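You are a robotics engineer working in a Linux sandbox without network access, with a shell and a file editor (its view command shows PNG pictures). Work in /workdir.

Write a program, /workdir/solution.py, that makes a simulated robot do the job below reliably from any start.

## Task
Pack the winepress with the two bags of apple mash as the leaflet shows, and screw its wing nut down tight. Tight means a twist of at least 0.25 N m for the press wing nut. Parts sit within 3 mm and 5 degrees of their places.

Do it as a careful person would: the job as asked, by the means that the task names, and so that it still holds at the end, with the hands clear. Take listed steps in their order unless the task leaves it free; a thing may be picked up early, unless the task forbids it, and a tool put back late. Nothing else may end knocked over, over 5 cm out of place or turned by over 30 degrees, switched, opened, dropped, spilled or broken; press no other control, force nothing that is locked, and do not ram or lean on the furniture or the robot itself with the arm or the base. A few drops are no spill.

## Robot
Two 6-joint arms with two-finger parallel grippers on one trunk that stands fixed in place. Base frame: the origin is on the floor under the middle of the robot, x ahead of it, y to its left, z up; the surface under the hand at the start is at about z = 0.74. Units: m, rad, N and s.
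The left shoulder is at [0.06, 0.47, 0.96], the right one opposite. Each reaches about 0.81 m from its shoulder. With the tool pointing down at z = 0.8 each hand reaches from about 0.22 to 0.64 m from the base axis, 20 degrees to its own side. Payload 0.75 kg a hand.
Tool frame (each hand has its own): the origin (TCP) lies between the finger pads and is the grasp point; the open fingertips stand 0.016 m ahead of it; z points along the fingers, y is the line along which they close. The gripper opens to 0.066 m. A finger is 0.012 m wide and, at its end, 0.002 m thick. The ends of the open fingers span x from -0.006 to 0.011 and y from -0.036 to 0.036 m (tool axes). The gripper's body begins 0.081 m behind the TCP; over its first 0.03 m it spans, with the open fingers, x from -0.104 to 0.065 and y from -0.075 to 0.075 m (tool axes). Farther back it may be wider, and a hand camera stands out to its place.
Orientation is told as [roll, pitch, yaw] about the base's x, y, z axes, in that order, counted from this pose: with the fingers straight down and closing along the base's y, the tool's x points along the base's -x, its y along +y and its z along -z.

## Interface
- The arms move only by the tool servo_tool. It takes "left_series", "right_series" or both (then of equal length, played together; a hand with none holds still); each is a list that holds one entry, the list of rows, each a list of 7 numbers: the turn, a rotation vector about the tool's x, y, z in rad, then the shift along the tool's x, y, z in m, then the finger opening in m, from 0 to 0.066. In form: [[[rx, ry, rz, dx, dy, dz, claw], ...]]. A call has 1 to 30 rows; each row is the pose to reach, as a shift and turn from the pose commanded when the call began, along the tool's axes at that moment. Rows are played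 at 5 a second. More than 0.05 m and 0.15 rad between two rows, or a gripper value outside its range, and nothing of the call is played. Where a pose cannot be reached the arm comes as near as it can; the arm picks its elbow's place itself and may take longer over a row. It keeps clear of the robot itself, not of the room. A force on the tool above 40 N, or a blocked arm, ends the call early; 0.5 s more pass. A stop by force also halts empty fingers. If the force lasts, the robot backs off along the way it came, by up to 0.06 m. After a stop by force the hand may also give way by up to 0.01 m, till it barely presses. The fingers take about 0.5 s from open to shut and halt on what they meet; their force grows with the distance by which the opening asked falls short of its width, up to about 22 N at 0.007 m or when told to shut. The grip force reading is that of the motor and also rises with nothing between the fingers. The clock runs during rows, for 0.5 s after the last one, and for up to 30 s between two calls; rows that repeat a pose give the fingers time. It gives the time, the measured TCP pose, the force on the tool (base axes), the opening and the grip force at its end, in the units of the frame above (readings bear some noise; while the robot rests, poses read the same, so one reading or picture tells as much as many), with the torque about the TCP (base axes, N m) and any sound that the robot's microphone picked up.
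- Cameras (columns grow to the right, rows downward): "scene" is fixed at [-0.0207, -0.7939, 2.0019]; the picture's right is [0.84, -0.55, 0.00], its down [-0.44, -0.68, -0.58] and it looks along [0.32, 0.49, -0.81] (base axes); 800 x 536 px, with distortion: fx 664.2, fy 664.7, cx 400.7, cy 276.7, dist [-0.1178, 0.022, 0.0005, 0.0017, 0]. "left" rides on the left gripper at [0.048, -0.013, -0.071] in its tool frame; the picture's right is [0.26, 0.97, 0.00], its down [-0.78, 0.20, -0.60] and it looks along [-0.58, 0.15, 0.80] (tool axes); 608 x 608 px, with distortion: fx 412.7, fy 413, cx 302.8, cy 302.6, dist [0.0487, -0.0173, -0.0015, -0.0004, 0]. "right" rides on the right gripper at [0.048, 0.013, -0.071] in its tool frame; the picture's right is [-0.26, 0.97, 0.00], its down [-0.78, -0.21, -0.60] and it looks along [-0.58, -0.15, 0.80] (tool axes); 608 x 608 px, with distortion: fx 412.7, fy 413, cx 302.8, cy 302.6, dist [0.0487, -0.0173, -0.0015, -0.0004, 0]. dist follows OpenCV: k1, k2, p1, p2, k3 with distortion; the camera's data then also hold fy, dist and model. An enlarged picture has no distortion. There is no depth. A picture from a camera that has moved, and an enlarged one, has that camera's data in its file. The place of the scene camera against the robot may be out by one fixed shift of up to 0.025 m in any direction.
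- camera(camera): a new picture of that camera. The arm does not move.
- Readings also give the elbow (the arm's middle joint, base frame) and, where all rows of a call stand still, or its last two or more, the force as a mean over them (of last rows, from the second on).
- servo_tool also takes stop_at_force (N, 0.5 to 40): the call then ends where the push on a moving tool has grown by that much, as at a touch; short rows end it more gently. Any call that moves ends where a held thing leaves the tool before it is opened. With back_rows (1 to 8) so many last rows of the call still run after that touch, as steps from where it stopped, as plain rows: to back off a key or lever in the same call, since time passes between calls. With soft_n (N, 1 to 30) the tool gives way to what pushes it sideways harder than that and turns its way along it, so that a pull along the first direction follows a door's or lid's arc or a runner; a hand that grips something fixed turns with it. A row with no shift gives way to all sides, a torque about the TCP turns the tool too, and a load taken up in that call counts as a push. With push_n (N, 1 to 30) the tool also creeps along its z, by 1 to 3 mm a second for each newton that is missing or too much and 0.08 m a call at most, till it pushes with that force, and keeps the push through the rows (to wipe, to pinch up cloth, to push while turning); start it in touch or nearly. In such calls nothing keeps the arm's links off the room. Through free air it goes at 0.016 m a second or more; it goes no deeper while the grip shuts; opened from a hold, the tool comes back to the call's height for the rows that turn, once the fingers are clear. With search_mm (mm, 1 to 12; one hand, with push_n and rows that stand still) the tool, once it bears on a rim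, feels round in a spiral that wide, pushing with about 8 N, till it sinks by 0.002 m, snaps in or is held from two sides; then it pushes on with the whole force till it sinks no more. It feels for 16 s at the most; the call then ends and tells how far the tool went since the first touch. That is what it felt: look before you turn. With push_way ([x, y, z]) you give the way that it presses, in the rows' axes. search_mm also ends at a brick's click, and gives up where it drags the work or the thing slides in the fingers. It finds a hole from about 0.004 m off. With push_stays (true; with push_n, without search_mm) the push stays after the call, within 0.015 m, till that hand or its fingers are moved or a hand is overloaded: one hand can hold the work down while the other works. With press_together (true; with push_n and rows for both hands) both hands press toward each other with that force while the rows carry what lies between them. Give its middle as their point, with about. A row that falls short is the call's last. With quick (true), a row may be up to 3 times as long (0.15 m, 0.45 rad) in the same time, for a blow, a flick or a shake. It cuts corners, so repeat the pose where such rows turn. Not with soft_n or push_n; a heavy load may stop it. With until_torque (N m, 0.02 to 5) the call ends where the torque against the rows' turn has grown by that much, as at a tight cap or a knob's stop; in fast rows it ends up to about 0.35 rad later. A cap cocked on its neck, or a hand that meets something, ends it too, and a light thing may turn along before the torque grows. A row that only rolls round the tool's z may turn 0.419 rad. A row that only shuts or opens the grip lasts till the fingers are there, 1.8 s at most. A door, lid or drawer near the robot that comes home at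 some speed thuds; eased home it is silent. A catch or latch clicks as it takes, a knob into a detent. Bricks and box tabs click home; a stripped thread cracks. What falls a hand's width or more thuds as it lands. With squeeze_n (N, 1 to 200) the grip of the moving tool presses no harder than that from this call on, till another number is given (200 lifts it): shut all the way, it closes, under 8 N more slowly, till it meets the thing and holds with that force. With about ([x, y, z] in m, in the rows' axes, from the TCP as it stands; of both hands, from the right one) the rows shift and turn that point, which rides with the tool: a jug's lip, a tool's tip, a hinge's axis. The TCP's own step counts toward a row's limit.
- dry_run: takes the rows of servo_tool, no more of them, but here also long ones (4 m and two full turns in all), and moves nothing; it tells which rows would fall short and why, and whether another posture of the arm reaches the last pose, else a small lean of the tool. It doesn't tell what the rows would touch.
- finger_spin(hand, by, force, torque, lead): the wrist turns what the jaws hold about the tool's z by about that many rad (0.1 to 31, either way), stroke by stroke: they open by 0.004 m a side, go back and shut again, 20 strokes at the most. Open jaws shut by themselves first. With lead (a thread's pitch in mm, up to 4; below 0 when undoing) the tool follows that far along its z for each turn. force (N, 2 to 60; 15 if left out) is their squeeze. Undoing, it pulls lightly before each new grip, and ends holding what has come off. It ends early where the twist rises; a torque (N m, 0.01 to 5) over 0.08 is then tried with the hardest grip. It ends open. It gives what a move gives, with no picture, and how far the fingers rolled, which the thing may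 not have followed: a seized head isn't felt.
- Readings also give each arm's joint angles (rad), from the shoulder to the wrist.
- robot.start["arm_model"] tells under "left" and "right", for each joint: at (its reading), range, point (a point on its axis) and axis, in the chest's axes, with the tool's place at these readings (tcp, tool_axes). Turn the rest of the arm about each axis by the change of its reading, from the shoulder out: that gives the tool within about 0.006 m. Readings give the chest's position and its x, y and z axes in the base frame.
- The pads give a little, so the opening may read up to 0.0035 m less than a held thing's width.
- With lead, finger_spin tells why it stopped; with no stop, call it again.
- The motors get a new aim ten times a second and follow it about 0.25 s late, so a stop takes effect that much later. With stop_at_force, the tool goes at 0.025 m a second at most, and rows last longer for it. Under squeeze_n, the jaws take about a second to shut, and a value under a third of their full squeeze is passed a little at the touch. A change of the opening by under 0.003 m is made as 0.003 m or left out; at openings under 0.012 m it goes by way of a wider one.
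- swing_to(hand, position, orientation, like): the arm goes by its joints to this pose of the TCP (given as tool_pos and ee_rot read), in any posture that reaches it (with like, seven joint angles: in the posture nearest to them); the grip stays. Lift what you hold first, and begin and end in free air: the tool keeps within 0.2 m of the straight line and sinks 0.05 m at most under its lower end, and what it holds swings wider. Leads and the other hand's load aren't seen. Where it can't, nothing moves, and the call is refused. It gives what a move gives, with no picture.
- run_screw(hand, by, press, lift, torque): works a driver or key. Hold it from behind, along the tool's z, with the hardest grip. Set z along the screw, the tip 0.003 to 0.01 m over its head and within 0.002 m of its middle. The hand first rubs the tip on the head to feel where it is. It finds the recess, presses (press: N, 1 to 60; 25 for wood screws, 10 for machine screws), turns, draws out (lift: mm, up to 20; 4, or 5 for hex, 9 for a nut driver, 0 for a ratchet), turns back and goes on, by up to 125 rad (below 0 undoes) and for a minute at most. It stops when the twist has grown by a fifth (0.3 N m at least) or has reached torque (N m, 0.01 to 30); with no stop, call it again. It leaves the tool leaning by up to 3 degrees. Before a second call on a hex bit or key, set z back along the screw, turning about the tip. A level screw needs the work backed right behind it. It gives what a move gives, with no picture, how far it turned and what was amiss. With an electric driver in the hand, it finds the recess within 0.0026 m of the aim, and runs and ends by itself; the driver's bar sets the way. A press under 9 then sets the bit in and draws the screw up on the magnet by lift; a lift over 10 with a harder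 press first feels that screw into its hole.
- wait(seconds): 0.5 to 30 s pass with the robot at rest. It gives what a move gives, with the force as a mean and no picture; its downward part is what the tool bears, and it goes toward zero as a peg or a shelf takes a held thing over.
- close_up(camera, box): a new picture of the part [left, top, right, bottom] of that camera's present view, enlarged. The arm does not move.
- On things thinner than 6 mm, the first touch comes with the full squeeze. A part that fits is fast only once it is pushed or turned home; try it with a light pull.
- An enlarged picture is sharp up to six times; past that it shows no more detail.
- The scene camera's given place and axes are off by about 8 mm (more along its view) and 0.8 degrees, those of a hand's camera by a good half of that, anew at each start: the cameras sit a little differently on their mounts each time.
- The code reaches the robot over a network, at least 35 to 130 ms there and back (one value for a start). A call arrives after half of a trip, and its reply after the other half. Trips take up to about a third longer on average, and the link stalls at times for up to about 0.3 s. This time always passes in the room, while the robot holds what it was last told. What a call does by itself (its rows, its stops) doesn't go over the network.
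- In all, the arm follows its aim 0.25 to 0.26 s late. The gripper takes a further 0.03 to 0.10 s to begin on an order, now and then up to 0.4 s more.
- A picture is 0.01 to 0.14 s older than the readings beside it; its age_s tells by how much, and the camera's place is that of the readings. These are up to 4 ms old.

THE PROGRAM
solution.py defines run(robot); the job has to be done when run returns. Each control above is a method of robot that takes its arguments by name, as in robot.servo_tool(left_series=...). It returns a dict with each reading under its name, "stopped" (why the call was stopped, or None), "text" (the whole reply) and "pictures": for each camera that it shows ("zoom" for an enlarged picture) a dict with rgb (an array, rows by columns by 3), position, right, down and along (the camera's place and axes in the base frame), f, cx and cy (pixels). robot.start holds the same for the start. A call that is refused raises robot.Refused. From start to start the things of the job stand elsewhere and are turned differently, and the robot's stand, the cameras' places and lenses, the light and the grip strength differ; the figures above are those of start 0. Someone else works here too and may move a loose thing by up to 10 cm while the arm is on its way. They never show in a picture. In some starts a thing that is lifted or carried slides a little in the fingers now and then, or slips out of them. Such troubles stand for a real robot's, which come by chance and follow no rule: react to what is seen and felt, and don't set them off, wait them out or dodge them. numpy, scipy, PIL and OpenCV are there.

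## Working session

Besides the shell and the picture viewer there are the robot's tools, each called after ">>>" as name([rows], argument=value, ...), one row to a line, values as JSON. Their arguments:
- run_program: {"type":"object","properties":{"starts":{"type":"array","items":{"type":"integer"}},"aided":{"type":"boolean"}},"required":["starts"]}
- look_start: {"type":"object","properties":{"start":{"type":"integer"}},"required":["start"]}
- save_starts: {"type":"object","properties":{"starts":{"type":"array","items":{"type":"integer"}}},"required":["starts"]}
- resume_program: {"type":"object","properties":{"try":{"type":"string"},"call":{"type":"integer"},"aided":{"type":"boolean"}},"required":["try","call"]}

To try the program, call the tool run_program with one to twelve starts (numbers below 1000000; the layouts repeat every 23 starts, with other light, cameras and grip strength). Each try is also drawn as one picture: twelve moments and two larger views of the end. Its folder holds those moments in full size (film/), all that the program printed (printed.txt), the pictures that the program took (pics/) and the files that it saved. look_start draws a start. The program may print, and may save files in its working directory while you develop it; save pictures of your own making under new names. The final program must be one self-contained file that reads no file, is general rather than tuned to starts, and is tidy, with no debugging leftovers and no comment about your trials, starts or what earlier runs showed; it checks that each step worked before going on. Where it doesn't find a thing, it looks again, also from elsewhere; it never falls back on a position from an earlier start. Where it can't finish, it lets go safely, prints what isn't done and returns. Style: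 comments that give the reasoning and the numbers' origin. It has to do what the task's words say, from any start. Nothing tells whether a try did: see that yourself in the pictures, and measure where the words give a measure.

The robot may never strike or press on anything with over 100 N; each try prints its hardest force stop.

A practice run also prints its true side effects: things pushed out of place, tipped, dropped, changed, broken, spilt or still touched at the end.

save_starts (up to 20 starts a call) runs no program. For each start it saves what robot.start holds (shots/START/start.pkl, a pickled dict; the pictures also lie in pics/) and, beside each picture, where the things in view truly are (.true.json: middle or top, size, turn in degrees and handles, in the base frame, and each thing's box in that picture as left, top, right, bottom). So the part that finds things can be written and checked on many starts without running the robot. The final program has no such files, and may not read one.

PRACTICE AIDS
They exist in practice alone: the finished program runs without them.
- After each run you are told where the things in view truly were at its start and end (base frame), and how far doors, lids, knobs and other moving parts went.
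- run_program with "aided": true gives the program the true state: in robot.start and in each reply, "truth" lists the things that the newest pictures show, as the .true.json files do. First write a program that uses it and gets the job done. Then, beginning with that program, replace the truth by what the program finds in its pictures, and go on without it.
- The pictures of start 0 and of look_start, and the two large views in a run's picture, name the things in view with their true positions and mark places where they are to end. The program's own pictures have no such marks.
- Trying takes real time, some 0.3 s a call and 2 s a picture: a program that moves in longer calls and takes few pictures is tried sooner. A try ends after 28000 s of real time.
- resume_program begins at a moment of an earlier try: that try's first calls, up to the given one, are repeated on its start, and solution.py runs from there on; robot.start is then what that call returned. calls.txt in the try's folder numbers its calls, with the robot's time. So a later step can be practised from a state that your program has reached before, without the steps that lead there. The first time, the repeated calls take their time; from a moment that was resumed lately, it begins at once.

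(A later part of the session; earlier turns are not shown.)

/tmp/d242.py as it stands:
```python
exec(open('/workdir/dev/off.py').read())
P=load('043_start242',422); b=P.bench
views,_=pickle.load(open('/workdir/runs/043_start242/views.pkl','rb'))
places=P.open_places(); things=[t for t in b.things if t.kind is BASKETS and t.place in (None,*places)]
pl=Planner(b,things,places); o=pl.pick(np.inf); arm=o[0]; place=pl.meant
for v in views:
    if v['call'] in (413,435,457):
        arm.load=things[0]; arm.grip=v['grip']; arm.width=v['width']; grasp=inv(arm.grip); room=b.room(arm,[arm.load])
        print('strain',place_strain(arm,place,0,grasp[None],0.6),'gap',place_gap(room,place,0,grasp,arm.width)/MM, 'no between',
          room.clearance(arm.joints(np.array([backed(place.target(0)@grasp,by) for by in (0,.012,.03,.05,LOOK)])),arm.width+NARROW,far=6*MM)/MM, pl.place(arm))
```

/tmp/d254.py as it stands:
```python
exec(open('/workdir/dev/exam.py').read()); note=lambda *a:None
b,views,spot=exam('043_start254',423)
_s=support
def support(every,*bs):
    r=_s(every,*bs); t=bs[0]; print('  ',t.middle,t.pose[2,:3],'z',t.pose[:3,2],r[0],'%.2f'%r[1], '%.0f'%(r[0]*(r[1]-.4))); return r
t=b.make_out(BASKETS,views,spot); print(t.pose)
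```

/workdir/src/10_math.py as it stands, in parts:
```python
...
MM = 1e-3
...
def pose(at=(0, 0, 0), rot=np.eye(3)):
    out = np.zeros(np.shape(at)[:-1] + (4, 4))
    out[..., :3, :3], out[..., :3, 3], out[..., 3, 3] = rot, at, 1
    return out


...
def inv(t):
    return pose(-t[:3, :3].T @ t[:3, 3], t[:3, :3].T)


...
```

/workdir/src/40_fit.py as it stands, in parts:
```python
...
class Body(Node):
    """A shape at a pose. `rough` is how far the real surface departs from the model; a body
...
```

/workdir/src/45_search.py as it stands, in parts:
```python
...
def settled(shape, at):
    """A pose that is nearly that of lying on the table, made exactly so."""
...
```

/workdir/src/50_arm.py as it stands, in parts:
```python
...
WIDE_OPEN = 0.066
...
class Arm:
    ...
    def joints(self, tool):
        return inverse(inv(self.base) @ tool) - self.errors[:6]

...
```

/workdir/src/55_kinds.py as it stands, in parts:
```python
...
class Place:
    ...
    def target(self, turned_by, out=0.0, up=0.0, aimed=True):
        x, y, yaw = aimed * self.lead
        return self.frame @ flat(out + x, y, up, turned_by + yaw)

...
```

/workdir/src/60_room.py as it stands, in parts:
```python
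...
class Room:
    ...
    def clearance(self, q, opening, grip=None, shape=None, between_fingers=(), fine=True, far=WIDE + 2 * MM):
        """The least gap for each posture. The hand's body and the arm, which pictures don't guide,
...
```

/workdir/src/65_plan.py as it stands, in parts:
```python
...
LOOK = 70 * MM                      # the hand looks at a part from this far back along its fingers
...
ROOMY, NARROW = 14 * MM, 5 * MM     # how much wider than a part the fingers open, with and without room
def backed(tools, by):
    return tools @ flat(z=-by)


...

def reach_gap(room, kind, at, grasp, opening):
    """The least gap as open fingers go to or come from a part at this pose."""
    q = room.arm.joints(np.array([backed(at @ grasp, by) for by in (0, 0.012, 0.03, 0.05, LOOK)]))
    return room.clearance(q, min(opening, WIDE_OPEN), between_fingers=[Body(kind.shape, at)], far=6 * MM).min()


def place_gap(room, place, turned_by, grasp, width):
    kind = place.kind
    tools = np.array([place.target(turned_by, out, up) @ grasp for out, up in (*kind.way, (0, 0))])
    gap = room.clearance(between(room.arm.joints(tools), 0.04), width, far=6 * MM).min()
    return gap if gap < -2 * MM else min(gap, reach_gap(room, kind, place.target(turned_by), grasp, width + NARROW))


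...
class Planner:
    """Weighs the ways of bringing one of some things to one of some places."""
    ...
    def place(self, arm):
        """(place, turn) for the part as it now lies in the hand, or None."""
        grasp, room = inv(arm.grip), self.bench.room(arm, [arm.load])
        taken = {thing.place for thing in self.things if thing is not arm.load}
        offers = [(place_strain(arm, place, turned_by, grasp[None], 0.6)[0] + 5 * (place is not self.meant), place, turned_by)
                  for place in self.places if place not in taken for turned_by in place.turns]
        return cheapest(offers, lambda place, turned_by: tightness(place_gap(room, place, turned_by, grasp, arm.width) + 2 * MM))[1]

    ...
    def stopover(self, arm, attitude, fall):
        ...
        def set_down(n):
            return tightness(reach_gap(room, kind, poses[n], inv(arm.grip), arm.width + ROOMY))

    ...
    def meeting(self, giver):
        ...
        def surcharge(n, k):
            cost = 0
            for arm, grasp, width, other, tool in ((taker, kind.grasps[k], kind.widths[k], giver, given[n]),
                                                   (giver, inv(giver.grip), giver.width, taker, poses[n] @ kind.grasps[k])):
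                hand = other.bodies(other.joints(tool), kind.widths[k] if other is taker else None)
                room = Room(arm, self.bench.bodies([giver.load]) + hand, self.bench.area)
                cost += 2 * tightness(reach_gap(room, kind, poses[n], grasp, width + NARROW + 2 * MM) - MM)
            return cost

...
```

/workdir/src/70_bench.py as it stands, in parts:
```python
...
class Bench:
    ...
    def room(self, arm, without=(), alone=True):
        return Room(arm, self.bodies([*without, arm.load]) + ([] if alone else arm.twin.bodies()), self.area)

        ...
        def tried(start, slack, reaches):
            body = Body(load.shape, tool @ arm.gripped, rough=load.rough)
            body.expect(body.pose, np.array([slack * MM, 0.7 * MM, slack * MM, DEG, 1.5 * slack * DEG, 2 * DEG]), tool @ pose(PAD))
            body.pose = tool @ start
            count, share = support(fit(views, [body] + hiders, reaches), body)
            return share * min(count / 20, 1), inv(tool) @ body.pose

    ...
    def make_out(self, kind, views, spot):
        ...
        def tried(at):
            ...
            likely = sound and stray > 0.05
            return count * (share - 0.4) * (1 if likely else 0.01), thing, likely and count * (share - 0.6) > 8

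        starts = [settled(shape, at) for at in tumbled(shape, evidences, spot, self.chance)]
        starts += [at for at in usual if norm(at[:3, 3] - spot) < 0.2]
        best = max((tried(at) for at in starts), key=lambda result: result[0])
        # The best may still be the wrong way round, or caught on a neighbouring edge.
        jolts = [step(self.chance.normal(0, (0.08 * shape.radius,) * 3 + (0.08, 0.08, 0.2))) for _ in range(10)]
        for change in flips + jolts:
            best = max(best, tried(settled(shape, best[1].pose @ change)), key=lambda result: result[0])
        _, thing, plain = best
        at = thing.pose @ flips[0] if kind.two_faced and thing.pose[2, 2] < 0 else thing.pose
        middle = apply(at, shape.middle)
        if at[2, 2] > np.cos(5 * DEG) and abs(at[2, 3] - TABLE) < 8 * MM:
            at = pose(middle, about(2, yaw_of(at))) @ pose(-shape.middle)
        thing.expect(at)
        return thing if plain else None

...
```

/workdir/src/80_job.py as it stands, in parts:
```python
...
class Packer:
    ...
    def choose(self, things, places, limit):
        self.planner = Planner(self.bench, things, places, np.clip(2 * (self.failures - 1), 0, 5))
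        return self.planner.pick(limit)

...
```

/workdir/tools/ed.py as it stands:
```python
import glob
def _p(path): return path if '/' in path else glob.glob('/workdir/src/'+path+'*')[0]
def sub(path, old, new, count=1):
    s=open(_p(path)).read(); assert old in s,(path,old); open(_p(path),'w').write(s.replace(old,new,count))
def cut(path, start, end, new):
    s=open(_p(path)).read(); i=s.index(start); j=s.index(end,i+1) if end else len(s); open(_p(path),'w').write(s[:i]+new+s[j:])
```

```bash
cd /workdir && mkdir -p bak/13 && cp src/* bak/13/ && python3 - <<'E'
import sys; sys.path.insert(0,'/workdir/tools')
from ed import *
sub('65','''def reach_gap(room, kind, at, grasp, opening):
    """The least gap as open fingers go to or come from a part at this pose."""
    q = room.arm.joints(np.array([backed(at @ grasp, by) for by in (0, 0.012, 0.03, 0.05, LOOK)]))
    return room.clearance(q, min(opening, WIDE_OPEN), between_fingers=[Body(kind.shape, at)], far=6 * MM).min()


def place_gap(room, place, turned_by, grasp, width):''','''def reach_gap(room, kind, at, grasp, opening, held=False):
    """The least gap as open fingers go to or come from a part at this pose. If they hold it
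    already, they are known to fit round it, wherever a measured grasp may put them."""
    q = room.arm.joints(np.array([backed(at @ grasp, by) for by in (0, 0.012, 0.03, 0.05, LOOK)]))
    return room.clearance(q, min(opening, WIDE_OPEN), between_fingers=[] if held else [Body(kind.shape, at)], far=6 * MM).min()


def place_gap(room, place, turned_by, grasp, width, held=False):''')
sub('65','reach_gap(room, kind, place.target(turned_by), grasp, width + NARROW))','reach_gap(room, kind, place.target(turned_by), grasp, width + NARROW, held))')
sub('65','place_gap(room, place, turned_by, grasp, arm.width) + 2 * MM))[1]','place_gap(room, place, turned_by, grasp, arm.width, True) + 2 * MM))[1]')
sub('65','reach_gap(room, kind, poses[n], inv(arm.grip), arm.width + ROOMY))','reach_gap(room, kind, poses[n], inv(arm.grip), arm.width + ROOMY, True))')
sub('65','reach_gap(room, kind, poses[n], grasp, width + NARROW + 2 * MM) - MM)','reach_gap(room, kind, poses[n], grasp, width + NARROW + 2 * MM, arm is giver) - MM)')
sub('80','''        self.planner = Planner(self.bench, things, places, np.clip(2 * (self.failures - 1), 0, 5))
''','''        wasted = self.failures + max(self.detours - 2, 0)
        self.planner = Planner(self.bench, things, places, np.clip(2 * (wasted - 1), 0, 5))
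''')
sub('70','''        for change in flips + jolts:
            best = max(best, tried(settled(shape, best[1].pose @ change)), key=lambda result: result[0])
''','''        for change in flips + jolts:
            best = max(best, tried(settled(shape, best[1].pose @ change)), key=lambda result: result[0])
        for change in flips:
            best = max(best, tried(best[1].pose @ change), key=lambda result: result[0])
''')
E
python3 tools/build.py dev/hook.py && python3 /tmp/d242.py 2>&1 | tail; python3 /tmp/d254.py 2>&1 | tail -32; cat src/25_parts.py src/55_kinds.py
```

```text
strain [0.4] gap -6.0 no between [4.81 6.   6.   6.   6.  ] [<__main__.Place object at 0x7fa49e32c510>, np.float64(0.0)]
strain [0.41] gap -6.0 no between [5.26 6.   6.   6.   6.  ] [<__main__.Place object at 0x7fa49e32c510>, np.float64(0.0)]
strain [0.41] gap -6.0 no between [4.24 6.   6.   6.   6.  ] [<__main__.Place object at 0x7fa49e32c510>, np.float64(0.0)]
   [0.27 0.17 0.77] [-0.98  0.19  0.01] z [0.73 0.68 0.01] 1663 0.82 691
   [0.27 0.17 0.78] [-0.94 -0.35  0.01] z [-0.74 -0.68  0.01] 1544 0.47 110
   [0.27 0.19 0.77] [-0.86  0.5  -0.1 ] z [ 0.82  0.57 -0.1 ] 1501 0.29 -171
   [0.27 0.18 0.77] [-0.97 -0.12  0.2 ] z [-0.83 -0.53  0.2 ] 1575 0.34 -101
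   [0.27 0.17 0.77] [-0.98 -0.2  -0.  ] z [-0.73 -0.68 -0.  ] 1616 0.69 463
   [0.27 0.17 0.77] [1.   0.01 0.  ] z [-0.73 -0.68  0.  ] 1582 0.16 -373
   [0.27 0.17 0.76] [ 1.   -0.01  0.03] z [0.72 0.7  0.03] 1565 0.16 -378
   [0.27 0.16 0.77] [-0.99 -0.09  0.04] z [0.72 0.69 0.04] 1759 0.52 219
   [0.27 0.18 0.77] [-1.    0.03 -0.04] z [ 0.75  0.66 -0.04] 1602 0.52 199
   [0.27 0.16 0.77] [-0.99 -0.12  0.03] z [0.72 0.7  0.03] 1789 0.53 229
   [0.27 0.17 0.77] [-0.98  0.22  0.02] z [0.72 0.69 0.02] 1651 0.71 519
   [0.27 0.17 0.77] [-0.98  0.19  0.01] z [0.73 0.68 0.01] 1664 0.82 691
   [0.26 0.18 0.77] [-0.86  0.51  0.02] z [0.72 0.69 0.02] 1478 0.58 269
   [0.27 0.18 0.77] [-0.98  0.19  0.03] z [0.72 0.69 0.03] 1651 0.63 376
   [0.27 0.17 0.77] [-0.98  0.19  0.01] z [0.73 0.68 0.01] 1663 0.82 692
   [0.27 0.17 0.77] [-0.98  0.18  0.  ] z [0.72 0.69 0.  ] 1644 0.50 159
   [0.27 0.17 0.77] [-0.95  0.3  -0.02] z [ 0.75  0.67 -0.02] 1578 0.54 220
   [0.27 0.17 0.77] [-0.98 -0.19 -0.01] z [-0.73 -0.68 -0.01] 1629 0.70 483
   [0.27 0.17 0.77] [0.98 0.17 0.  ] z [-0.74 -0.68  0.  ] 1563 0.15 -386
   [0.27 0.17 0.77] [ 0.99 -0.16  0.03] z [0.73 0.68 0.03] 1587 0.15 -398
[[-0.13 -0.67  0.73  0.24]
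 [ 0.15  0.71  0.68  0.14]
 [-0.98  0.19  0.01  0.81]
 [ 0.    0.    0.    1.  ]]


# ---------------------------------------------------------------- the things (mm, measured in pictures)

def press_shape():
    """Origin on the table under the spindle, the spout towards -x, the rib along y. Pieces reach
    into one another, because a hollow corner shows only as a soft shadow and makes a poor edge."""
    rib = [[(-1.5, y, 51), (1.5, y, 51), (1.5, y, 67.5), (0, y, 72), (-1.5, y, 67.5)] for y in (-80, 80)]
    pieces = [(RED, lathe([(83.5, 49.5), (88, 56)], 24)), (RED, lathe([(55, 51), (55, 60.5), (52.1, 64)], 40)),
              (RED, rib), (BLACK, lathe([(6.7, 55), (6.7, 226.5), (5, 228.6)], 16))]
    pieces += [(RED, rings) for rings in hoop([(85, 70), (90, 70), (90, 57), (85, 51)], 0, 2 * np.pi, 48)]
    leg = [box(88, 100, -8.1, 8.1, 5.5, 0)[0], box(51, 74, -8.1, 8.1, 49.5, 0)[0]]
    for angle in (0, 120 * DEG, -120 * DEG):
        pieces += [(RED, turned(rings, (0, 0, angle))) for rings in (box(84.8, 121.3, -12.4, 12.4, 0, 5.5), leg)]
    return Shape(pieces + [(RED, box(-108, -89, -5.5, 5.5, 47, 54.5)), (RED, box(-115.5, -107, -5.5, 5.5, 37.5, 48.5))])


def bag_shape():
    """As for all half-round parts: origin under the middle of the arc, which bulges along x."""
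    levels = ((46.5, 12.8, 0), (51.5, 11, 6.2), (52.2, 9.9, 59.6), (50, 11.5, 65.5), (44, 13.9, 68.3))
    return Shape([(CLOTH, [[(x + 0.4, 0.98 * y, z) for x, y in segment(r, cut, 15)] for r, cut, z in levels])])


def basket_shape():
    pieces = [(WOOD, turned(box(57.4, 65, -9.1, 9.1, 0, 89.6), (0, 0, a))) for a in STAVES]
    for low, high in ((15.8, 30), (72, 86)):
        band = [(65.9, low), (67.5, low), (67.5, high), (65.9, high)]
        pieces += [(RED, rings) for rings in hoop(band, -85.8 * DEG, 85.8 * DEG, 16)]
    return Shape(pieces + [(RED, lathe([(6.85, 70), (6.85, 90)], 16, SOCKET[0], side * SOCKET[1])) for side in (1, -1)])


def board_shape():
    wing = [(2, 8.7)] + arc(55.1, 9.1 * DEG, 87.9 * DEG, 9)
    outlines = wing, [(x, -y) for x, y in wing], [(9, 8.7), (9, -8.7)] + arc(55.1, -9.1 * DEG, 9.1 * DEG, 3)
    return Shape([(BROWN, prism(outline, 0, 13.3)) for outline in outlines]
                 + [(BROWN, box(19.6, 37.2, -38.9, 38.9, 13.3, 29.3))])


def pin_shape():
    """Origin under the head, which is wide along x; the two prongs hang below."""
    head = [(-15.8, 0), (15.8, 0), (15.8, 16.7), (12, 19.9), (-12, 19.9), (-15.8, 16.7)]
    return Shape([(BLACK, [[(x, y, z) for x, z in head] for y in (-3.7, 3.7)])]
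                 + [(BLACK, lathe([(2.2, -24), (2.2, 0)], 12, side * SOCKET[0], 0)) for side in (1, -1)])


def nut_shape():
    """Origin under the flange, the wings along x."""
    pieces = [lathe([(34.1, 0), (34.1, 3.8), (15.5, 7.1)], 32), lathe([(15.5, 7.1), (15.5, 33.6)], 24)]
    for profile in ([(5.4, 10), (5.4, 47)], [(5.4, 46), (7.9, 51.4), (8, 57), (4, 61)]):
        pieces += [turned(lathe(profile, 12), (0, side * np.pi / 2, 0)) + (0, 0, 24.9) for side in (1, -1)]
    return Shape([(BLACK, rings) for rings in pieces])


def finger_pieces(side, fat=0.0):
    """In the tool's axes, with the gripping face at y = 0, and fatter all round if asked."""
    levels = ((-1.3, 8.7, 0, 1.7, 14), (-15.3, 16.3, 3.9, 19.5, -25), (-25, 22, 6, 24, -52))
    rings = np.array([box(x0 - fat, x1 + fat, y0 - fat, y1 + fat, z + fat, 0)[0]
                      for x0, x1, y0, y1, z in levels]) * (1, side, 1)
    return [(BLACK, rings[:2]), (BLACK, rings[1:]), (BLACK, np.array(box(-25, 31, 6, 24, -74, -42)) * (1, side, 1))]


def palm_shape(side):
    """Rail, motor, the housing behind the hand and the hand camera on its stalk."""
    boxes = ((-21, 21, -75, 75, -100, -74), (-39, 22, -30, 30, -165, -86), (-114, -39, -26, 26, -142, -96),
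             (21, 65, -13 * side - 13, -13 * side + 13, -96, -73))
    return Shape([(BLACK, box(*b)) for b in boxes])


@lru_cache
def limb_shape(length):
    return Shape([(BLACK, lathe([(42, -25), (42, length / MM + 25)], 8))])


STAVES = np.linspace(-75, 75, 8) * DEG
SOCKET = (10.8, 75.5)
PRESS, BAG, BASKET, BOARD, PIN, NUT = (press_shape(), bag_shape(), basket_shape(), board_shape(),
                                       pin_shape(), nut_shape())
BLOCK = Shape([(WOOD, box(-42.3, 42.3, -11.9, 11.9, 0.3, 21.5))])        # 85 x 24 x 22, less its rounded edges
HOLDER = Shape([(WOOD, box(-50, 50, -26, 26, 0, 30))])
FULL_HOLDER = Shape([(WOOD, box(-50, 50, -26, 26, 0, 30))] + [(BLACK, box(x - 4, x + 4, -16, 16, 30, 50)) for x in (26, -26)])
HOLES = [flat(x * MM, 0, 30 * MM, np.pi / 2) for x in (26, -26)]      # where the pins stand in their holder
FINGERS, FAT_FINGERS = ({side: Shape(finger_pieces(side, fat)) for side in (1, -1)} for fat in (0.0, 1.2))
FINGER_TIPS, FINGER_ROOTS = ({side: Shape(finger_pieces(side)[part]) for side in (1, -1)} for part in (slice(1), slice(1, 3)))
# An A3 sheet that leans back by 30 degrees, in strips so that its slope shows in the height map.
LEAFLET = Shape([(PAPER, [box(x, 151, -210, 210, z, z)[0] for x, z in ((0.577 * low, low), (0.577 * low + 25, low + 43))])
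                 for low in range(0, 257, 43)])


# ---------------------------------------------------------------- how each part is held and where it goes

PAD = np.array([3.7, 0, 8]) * MM    # middle of the fingertips' gripping faces, in the tool's axes
DOWN = np.diag([-1.0, 1.0, -1.0])   # the tool's axes when it points down and closes along y


LEANS = np.r_[0, 10, -10, np.arange(20, 181, 8), -np.arange(20, 180, 8)]
ALONG_X, ALONG_Y, ALONG_Z = about(2, np.pi / 2), np.eye(3), about(0, np.pi / 2)     # ways for the fingers to close


class Kind:
    """A sort of part. `sites` are the places to pinch it: point and width in mm, way of closing
    and a cost; `spare` ones serve only when it has fallen over. At each site the hand may lean
    about the closing line, which clears the spindle and lengthens the reach, and face either way.
    `way` leads into the part's place: (outwards, upwards) in mm. `period` is the turn after which
    it looks alike; one that is `two_faced` also does so upside down. `rests` are the ways to set it
    down on the table: its attitude as it is let go, and how it moves on from there, in its own axes."""

    def __init__(self, name, shape, count, period, sites=(), spare=(), way=(), rough=0.3 * MM, two_faced=False,
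                 rests=((np.eye(3), np.eye(4)),)):
        self.name, self.shape, self.count, self.period, self.rough = name, shape, count, period, rough
        self.two_faced, self.rests = two_faced, rests
        self.way, rows = np.array(way) * MM, []
        for index, (point, width, axes, cost) in enumerate([*sites, *spare]):
            # Tipping the closing line as well makes the part turn as it is gripped: a last resort.
            for roll in (0,) if cost else (0, 14, -14, 25, -25, 34, -34):
                for lean in LEANS[abs(LEANS) <= 60] if roll else LEANS:
                    for flip in (0, np.pi):
                        rot = axes @ about(0, roll * DEG) @ about(1, lean * DEG) @ DOWN @ about(2, flip)
                        rows.append((pose((point + abs(roll) / 8 * UP) * MM, rot) @ pose(-PAD), axes[:, 1] * np.cos(flip),
                                     (width + abs(roll) / 4) * MM, cost + (4 + abs(roll) / 5 if roll else 0),
                                     index < len(sites) and abs(lean) <= 60, roll == 0))
        if rows:
            self.grasps, self.normals, self.widths, self.costs, self.usual, self.true = map(np.array, zip(*rows))


def bag_site(along, height):
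    back = np.sqrt(53 ** 2 - max(abs(along) - 5, 0) ** 2)
    return ((9 + back) / 2, along, height), back - 9, ALONG_X, abs(along) / 20 + abs(height - 50) / 20


def toppling(tilt):
    """A pin can't stand on the table. Let go at a tilt, it falls flat about the tips of its prongs."""
    tips, rise = np.array([0, 0, -24 * MM]), np.sign(tilt) * (3.7 - 2.2 * abs(np.sin(tilt * DEG))) * (abs(tilt) < 90) * MM
    return about(0, tilt * DEG), pose(tips, about(0, (90 * np.sign(tilt) - tilt) * DEG)) @ pose((0, rise, 0) - tips)


def flopping(tilt):
    """A nut held by the rim of its flange can't be set down level. Let go at a tilt, it falls about the opposite rim."""
    rim = np.array([0, -np.sign(tilt) * 34 * MM, 0])
    return about(0, tilt * DEG), pose(rim, about(0, -tilt * DEG)) @ pose(-rim)


def stave_site(angle, height, cost, thickness=9.9):
    return about(2, angle) @ (57.3 + thickness / 2, 0, height), thickness, about(2, angle) @ ALONG_X, cost


BAGS = Kind("bag", BAG, 2, 2 * np.pi, [bag_site(y, z) for y in (0, 16, -16, 21, -21) for z in (50, 56)],
            [bag_site(y, z) for y in (0, 21, -21) for z in (14, 34)], [(14, 40), (7, 6), (0, 4)], rough=0.9 * MM, two_faced=True)
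# The fingers take a stave's top, where they stay above the bag and the outer one bears on the hoop.
BASKETS = Kind("basket half", BASKET, 2, 2 * np.pi, [stave_site(a, 86, round(abs(a) - 0.19, 1) * 1.5) for a in STAVES[1:-1]],
               [stave_site(a, 8, 1 + abs(a), 7.7) for a in STAVES] + [stave_site(a, z, 2, 7.7) for a in STAVES[::7] for z in (42, 52)],
               [(9, 95), (9, 20), (0, 4)])
PINS = Kind("pin", PIN, 2, np.pi, [((0, 0, 13), 8, ALONG_Y, 0), ((0, 0, 12), 32, ALONG_X, 0.3)],
            [((0, y, z), width, axes, 1) for y in (5, -5) for z, width, axes in ((10, 32, ALONG_X), (10, 20, ALONG_Z))],
            [(0, 42), (0, 27)], rests=[toppling(side * tilt) for tilt in (90, 60, 25) for side in (1, -1)])
BOARDS = Kind("board", BOARD, 2, 2 * np.pi, [((28.3, y, 24.5), 17.7, ALONG_X, abs(y) / 25) for y in (0, 12, -12, 22, -22)],
              [((32, 0, 6), 46, ALONG_X, 1)] + [((x, y, 7), 14, ALONG_Z, 1) for x, y in ((48, 0), (10, 26), (10, -26))],
              [(14, 30), (-1.1, 18), (-0.6, 4)])
BLOCKS = Kind("block", BLOCK, 4, np.pi, [((x, 0, 14), 24, ALONG_Y, (x / 22) ** 2) for x in (0, 14, -14, 22, -22, 31, -31)],
              [((x, y, 11), 22, ALONG_Z, 0.5) for x in (22, -22, 32, -32) for y in (2, -2)], [(8, 25), (0, 4)], two_faced=True)
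NUTS = Kind("wing nut", NUT, 1, np.pi, [((0, 0, 22), 31.2, about(2, a * DEG), abs(a) / 30) for a in (0, 15, -15, 30, -30)],
            [((x, 0, 22), 13, ALONG_Y, 5) for x in (42, -42)] + [((0, y, 3.3), 6.7, ALONG_Z, 1) for y in (27, -27)],
            [(0, 28), (0, 11)], rests=[flopping(tilt) for tilt in (0, 45, -45)])
HOLDERS = Kind("pin holder", HOLDER, 1, np.pi)
KINDS = (BASKETS, BAGS, HOLDERS, BOARDS, NUTS, BLOCKS, PINS)      # the bulkiest first


class Thing(Body):
    """A loose part. `place` is the place in the press that it has been put to, if any, and `inspected`
    its pose there as last measured with care."""

    def __init__(self, kind, at):
        super().__init__(kind.shape, at, rough=kind.rough)
        self.kind, self.place, self.inspected, self.creep = kind, None, at, np.zeros(3)
        self.times_put = self.fumbles = 0
        self.resting = self.checked = False

    @property
    def middle(self):
        return apply(self.pose, self.shape.middle)

    @property
    def slides_home(self):
        return self.place is not None and self.resting and self.place.miss(self.pose) < 2

    @property
    def least_share(self):
        """Of its edges that must show for it to count as seen. A pin's head loses up to half in its own shadow."""
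        return 0.4 if self.kind is PINS else 0.55

    @property
    def upright(self):
        return self.pose[2, 2] > np.cos(12 * DEG)


class Place:
    """Where a part belongs: a frame whose x points away from the spindle, and the turns about its z at
    which the part is right. It may be aimed a little off that, by `lead`: mm along x and y, and degrees."""

    def __init__(self, kind, frame, turns=(0,), lead=(0, 0, 0)):
        self.kind, self.frame, self.turns, self.lead = kind, frame, np.array(turns, float), np.multiply(lead, (MM, MM, DEG))

    def target(self, turned_by, out=0.0, up=0.0, aimed=True):
        x, y, yaw = aimed * self.lead
        return self.frame @ flat(out + x, y, up, turned_by + yaw)

    def nearest_turn(self, at):
        return self.turns[abs(wrap(self.turns - yaw_of(inv(self.frame) @ at))).argmin()]

    def miss(self, at, fresh=False):
        """How far a part at this pose is from the place, as a share of the 3 mm and 5 degrees allowed. A `fresh`
        one is judged by where it was aimed, and a fresh basket half by 2.5 degrees, lest the pins miss its
        sockets. The nut needs no such check: the spindle centres it."""
        target, middle = self.target(self.nearest_turn(at), aimed=fresh), self.kind.shape.middle
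        shift = apply(at, middle) - apply(target, middle)
        turned_by = norm(turn_of((inv(target) @ at)[:3, :3])) * (2 if fresh and self.kind is BASKETS else 1)
        return (self.kind is not NUTS) * max(norm(shift) / (3 * MM), turned_by / (5 * DEG))


def leaflet_steps(press):
    """The places, step by step as the leaflet has them. The heights are those of the parts piled
    up: platform 64, bags 68, boards 30, blocks 22; the baskets stand on the tray's floor. A bag is aimed
    outwards since it settles towards the rib, and a board lest the next one land on its edge. As the nut
    comes tight, its flange drags the upper blocks clockwise by a few mm and degrees, so they are aimed the other way."""
    def pair(kind, out, height, angle=0.0, **more):
        return [Place(kind, press @ flat(yaw=angle + half) @ flat(out * MM, 0, height * MM), **more) for half in (0, np.pi)]

    across = (np.pi / 2, -np.pi / 2)
    return [pair(BAGS, 0, 64, lead=(0.5, 0, 0)), pair(BASKETS, 0, 56), pair(PINS, SOCKET[1], 146, np.pi / 2, turns=across),
            pair(BOARDS, 0, 132, lead=(0.6, 0, 0)), pair(BLOCKS, 28, 162, np.pi / 2, turns=across),
            pair(BLOCKS, 28, 184, turns=across, lead=(0, 1.5, 1.5)),
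            [Place(NUTS, press @ flat(z=217 * MM), np.arange(24) * 15 * DEG)]]
```

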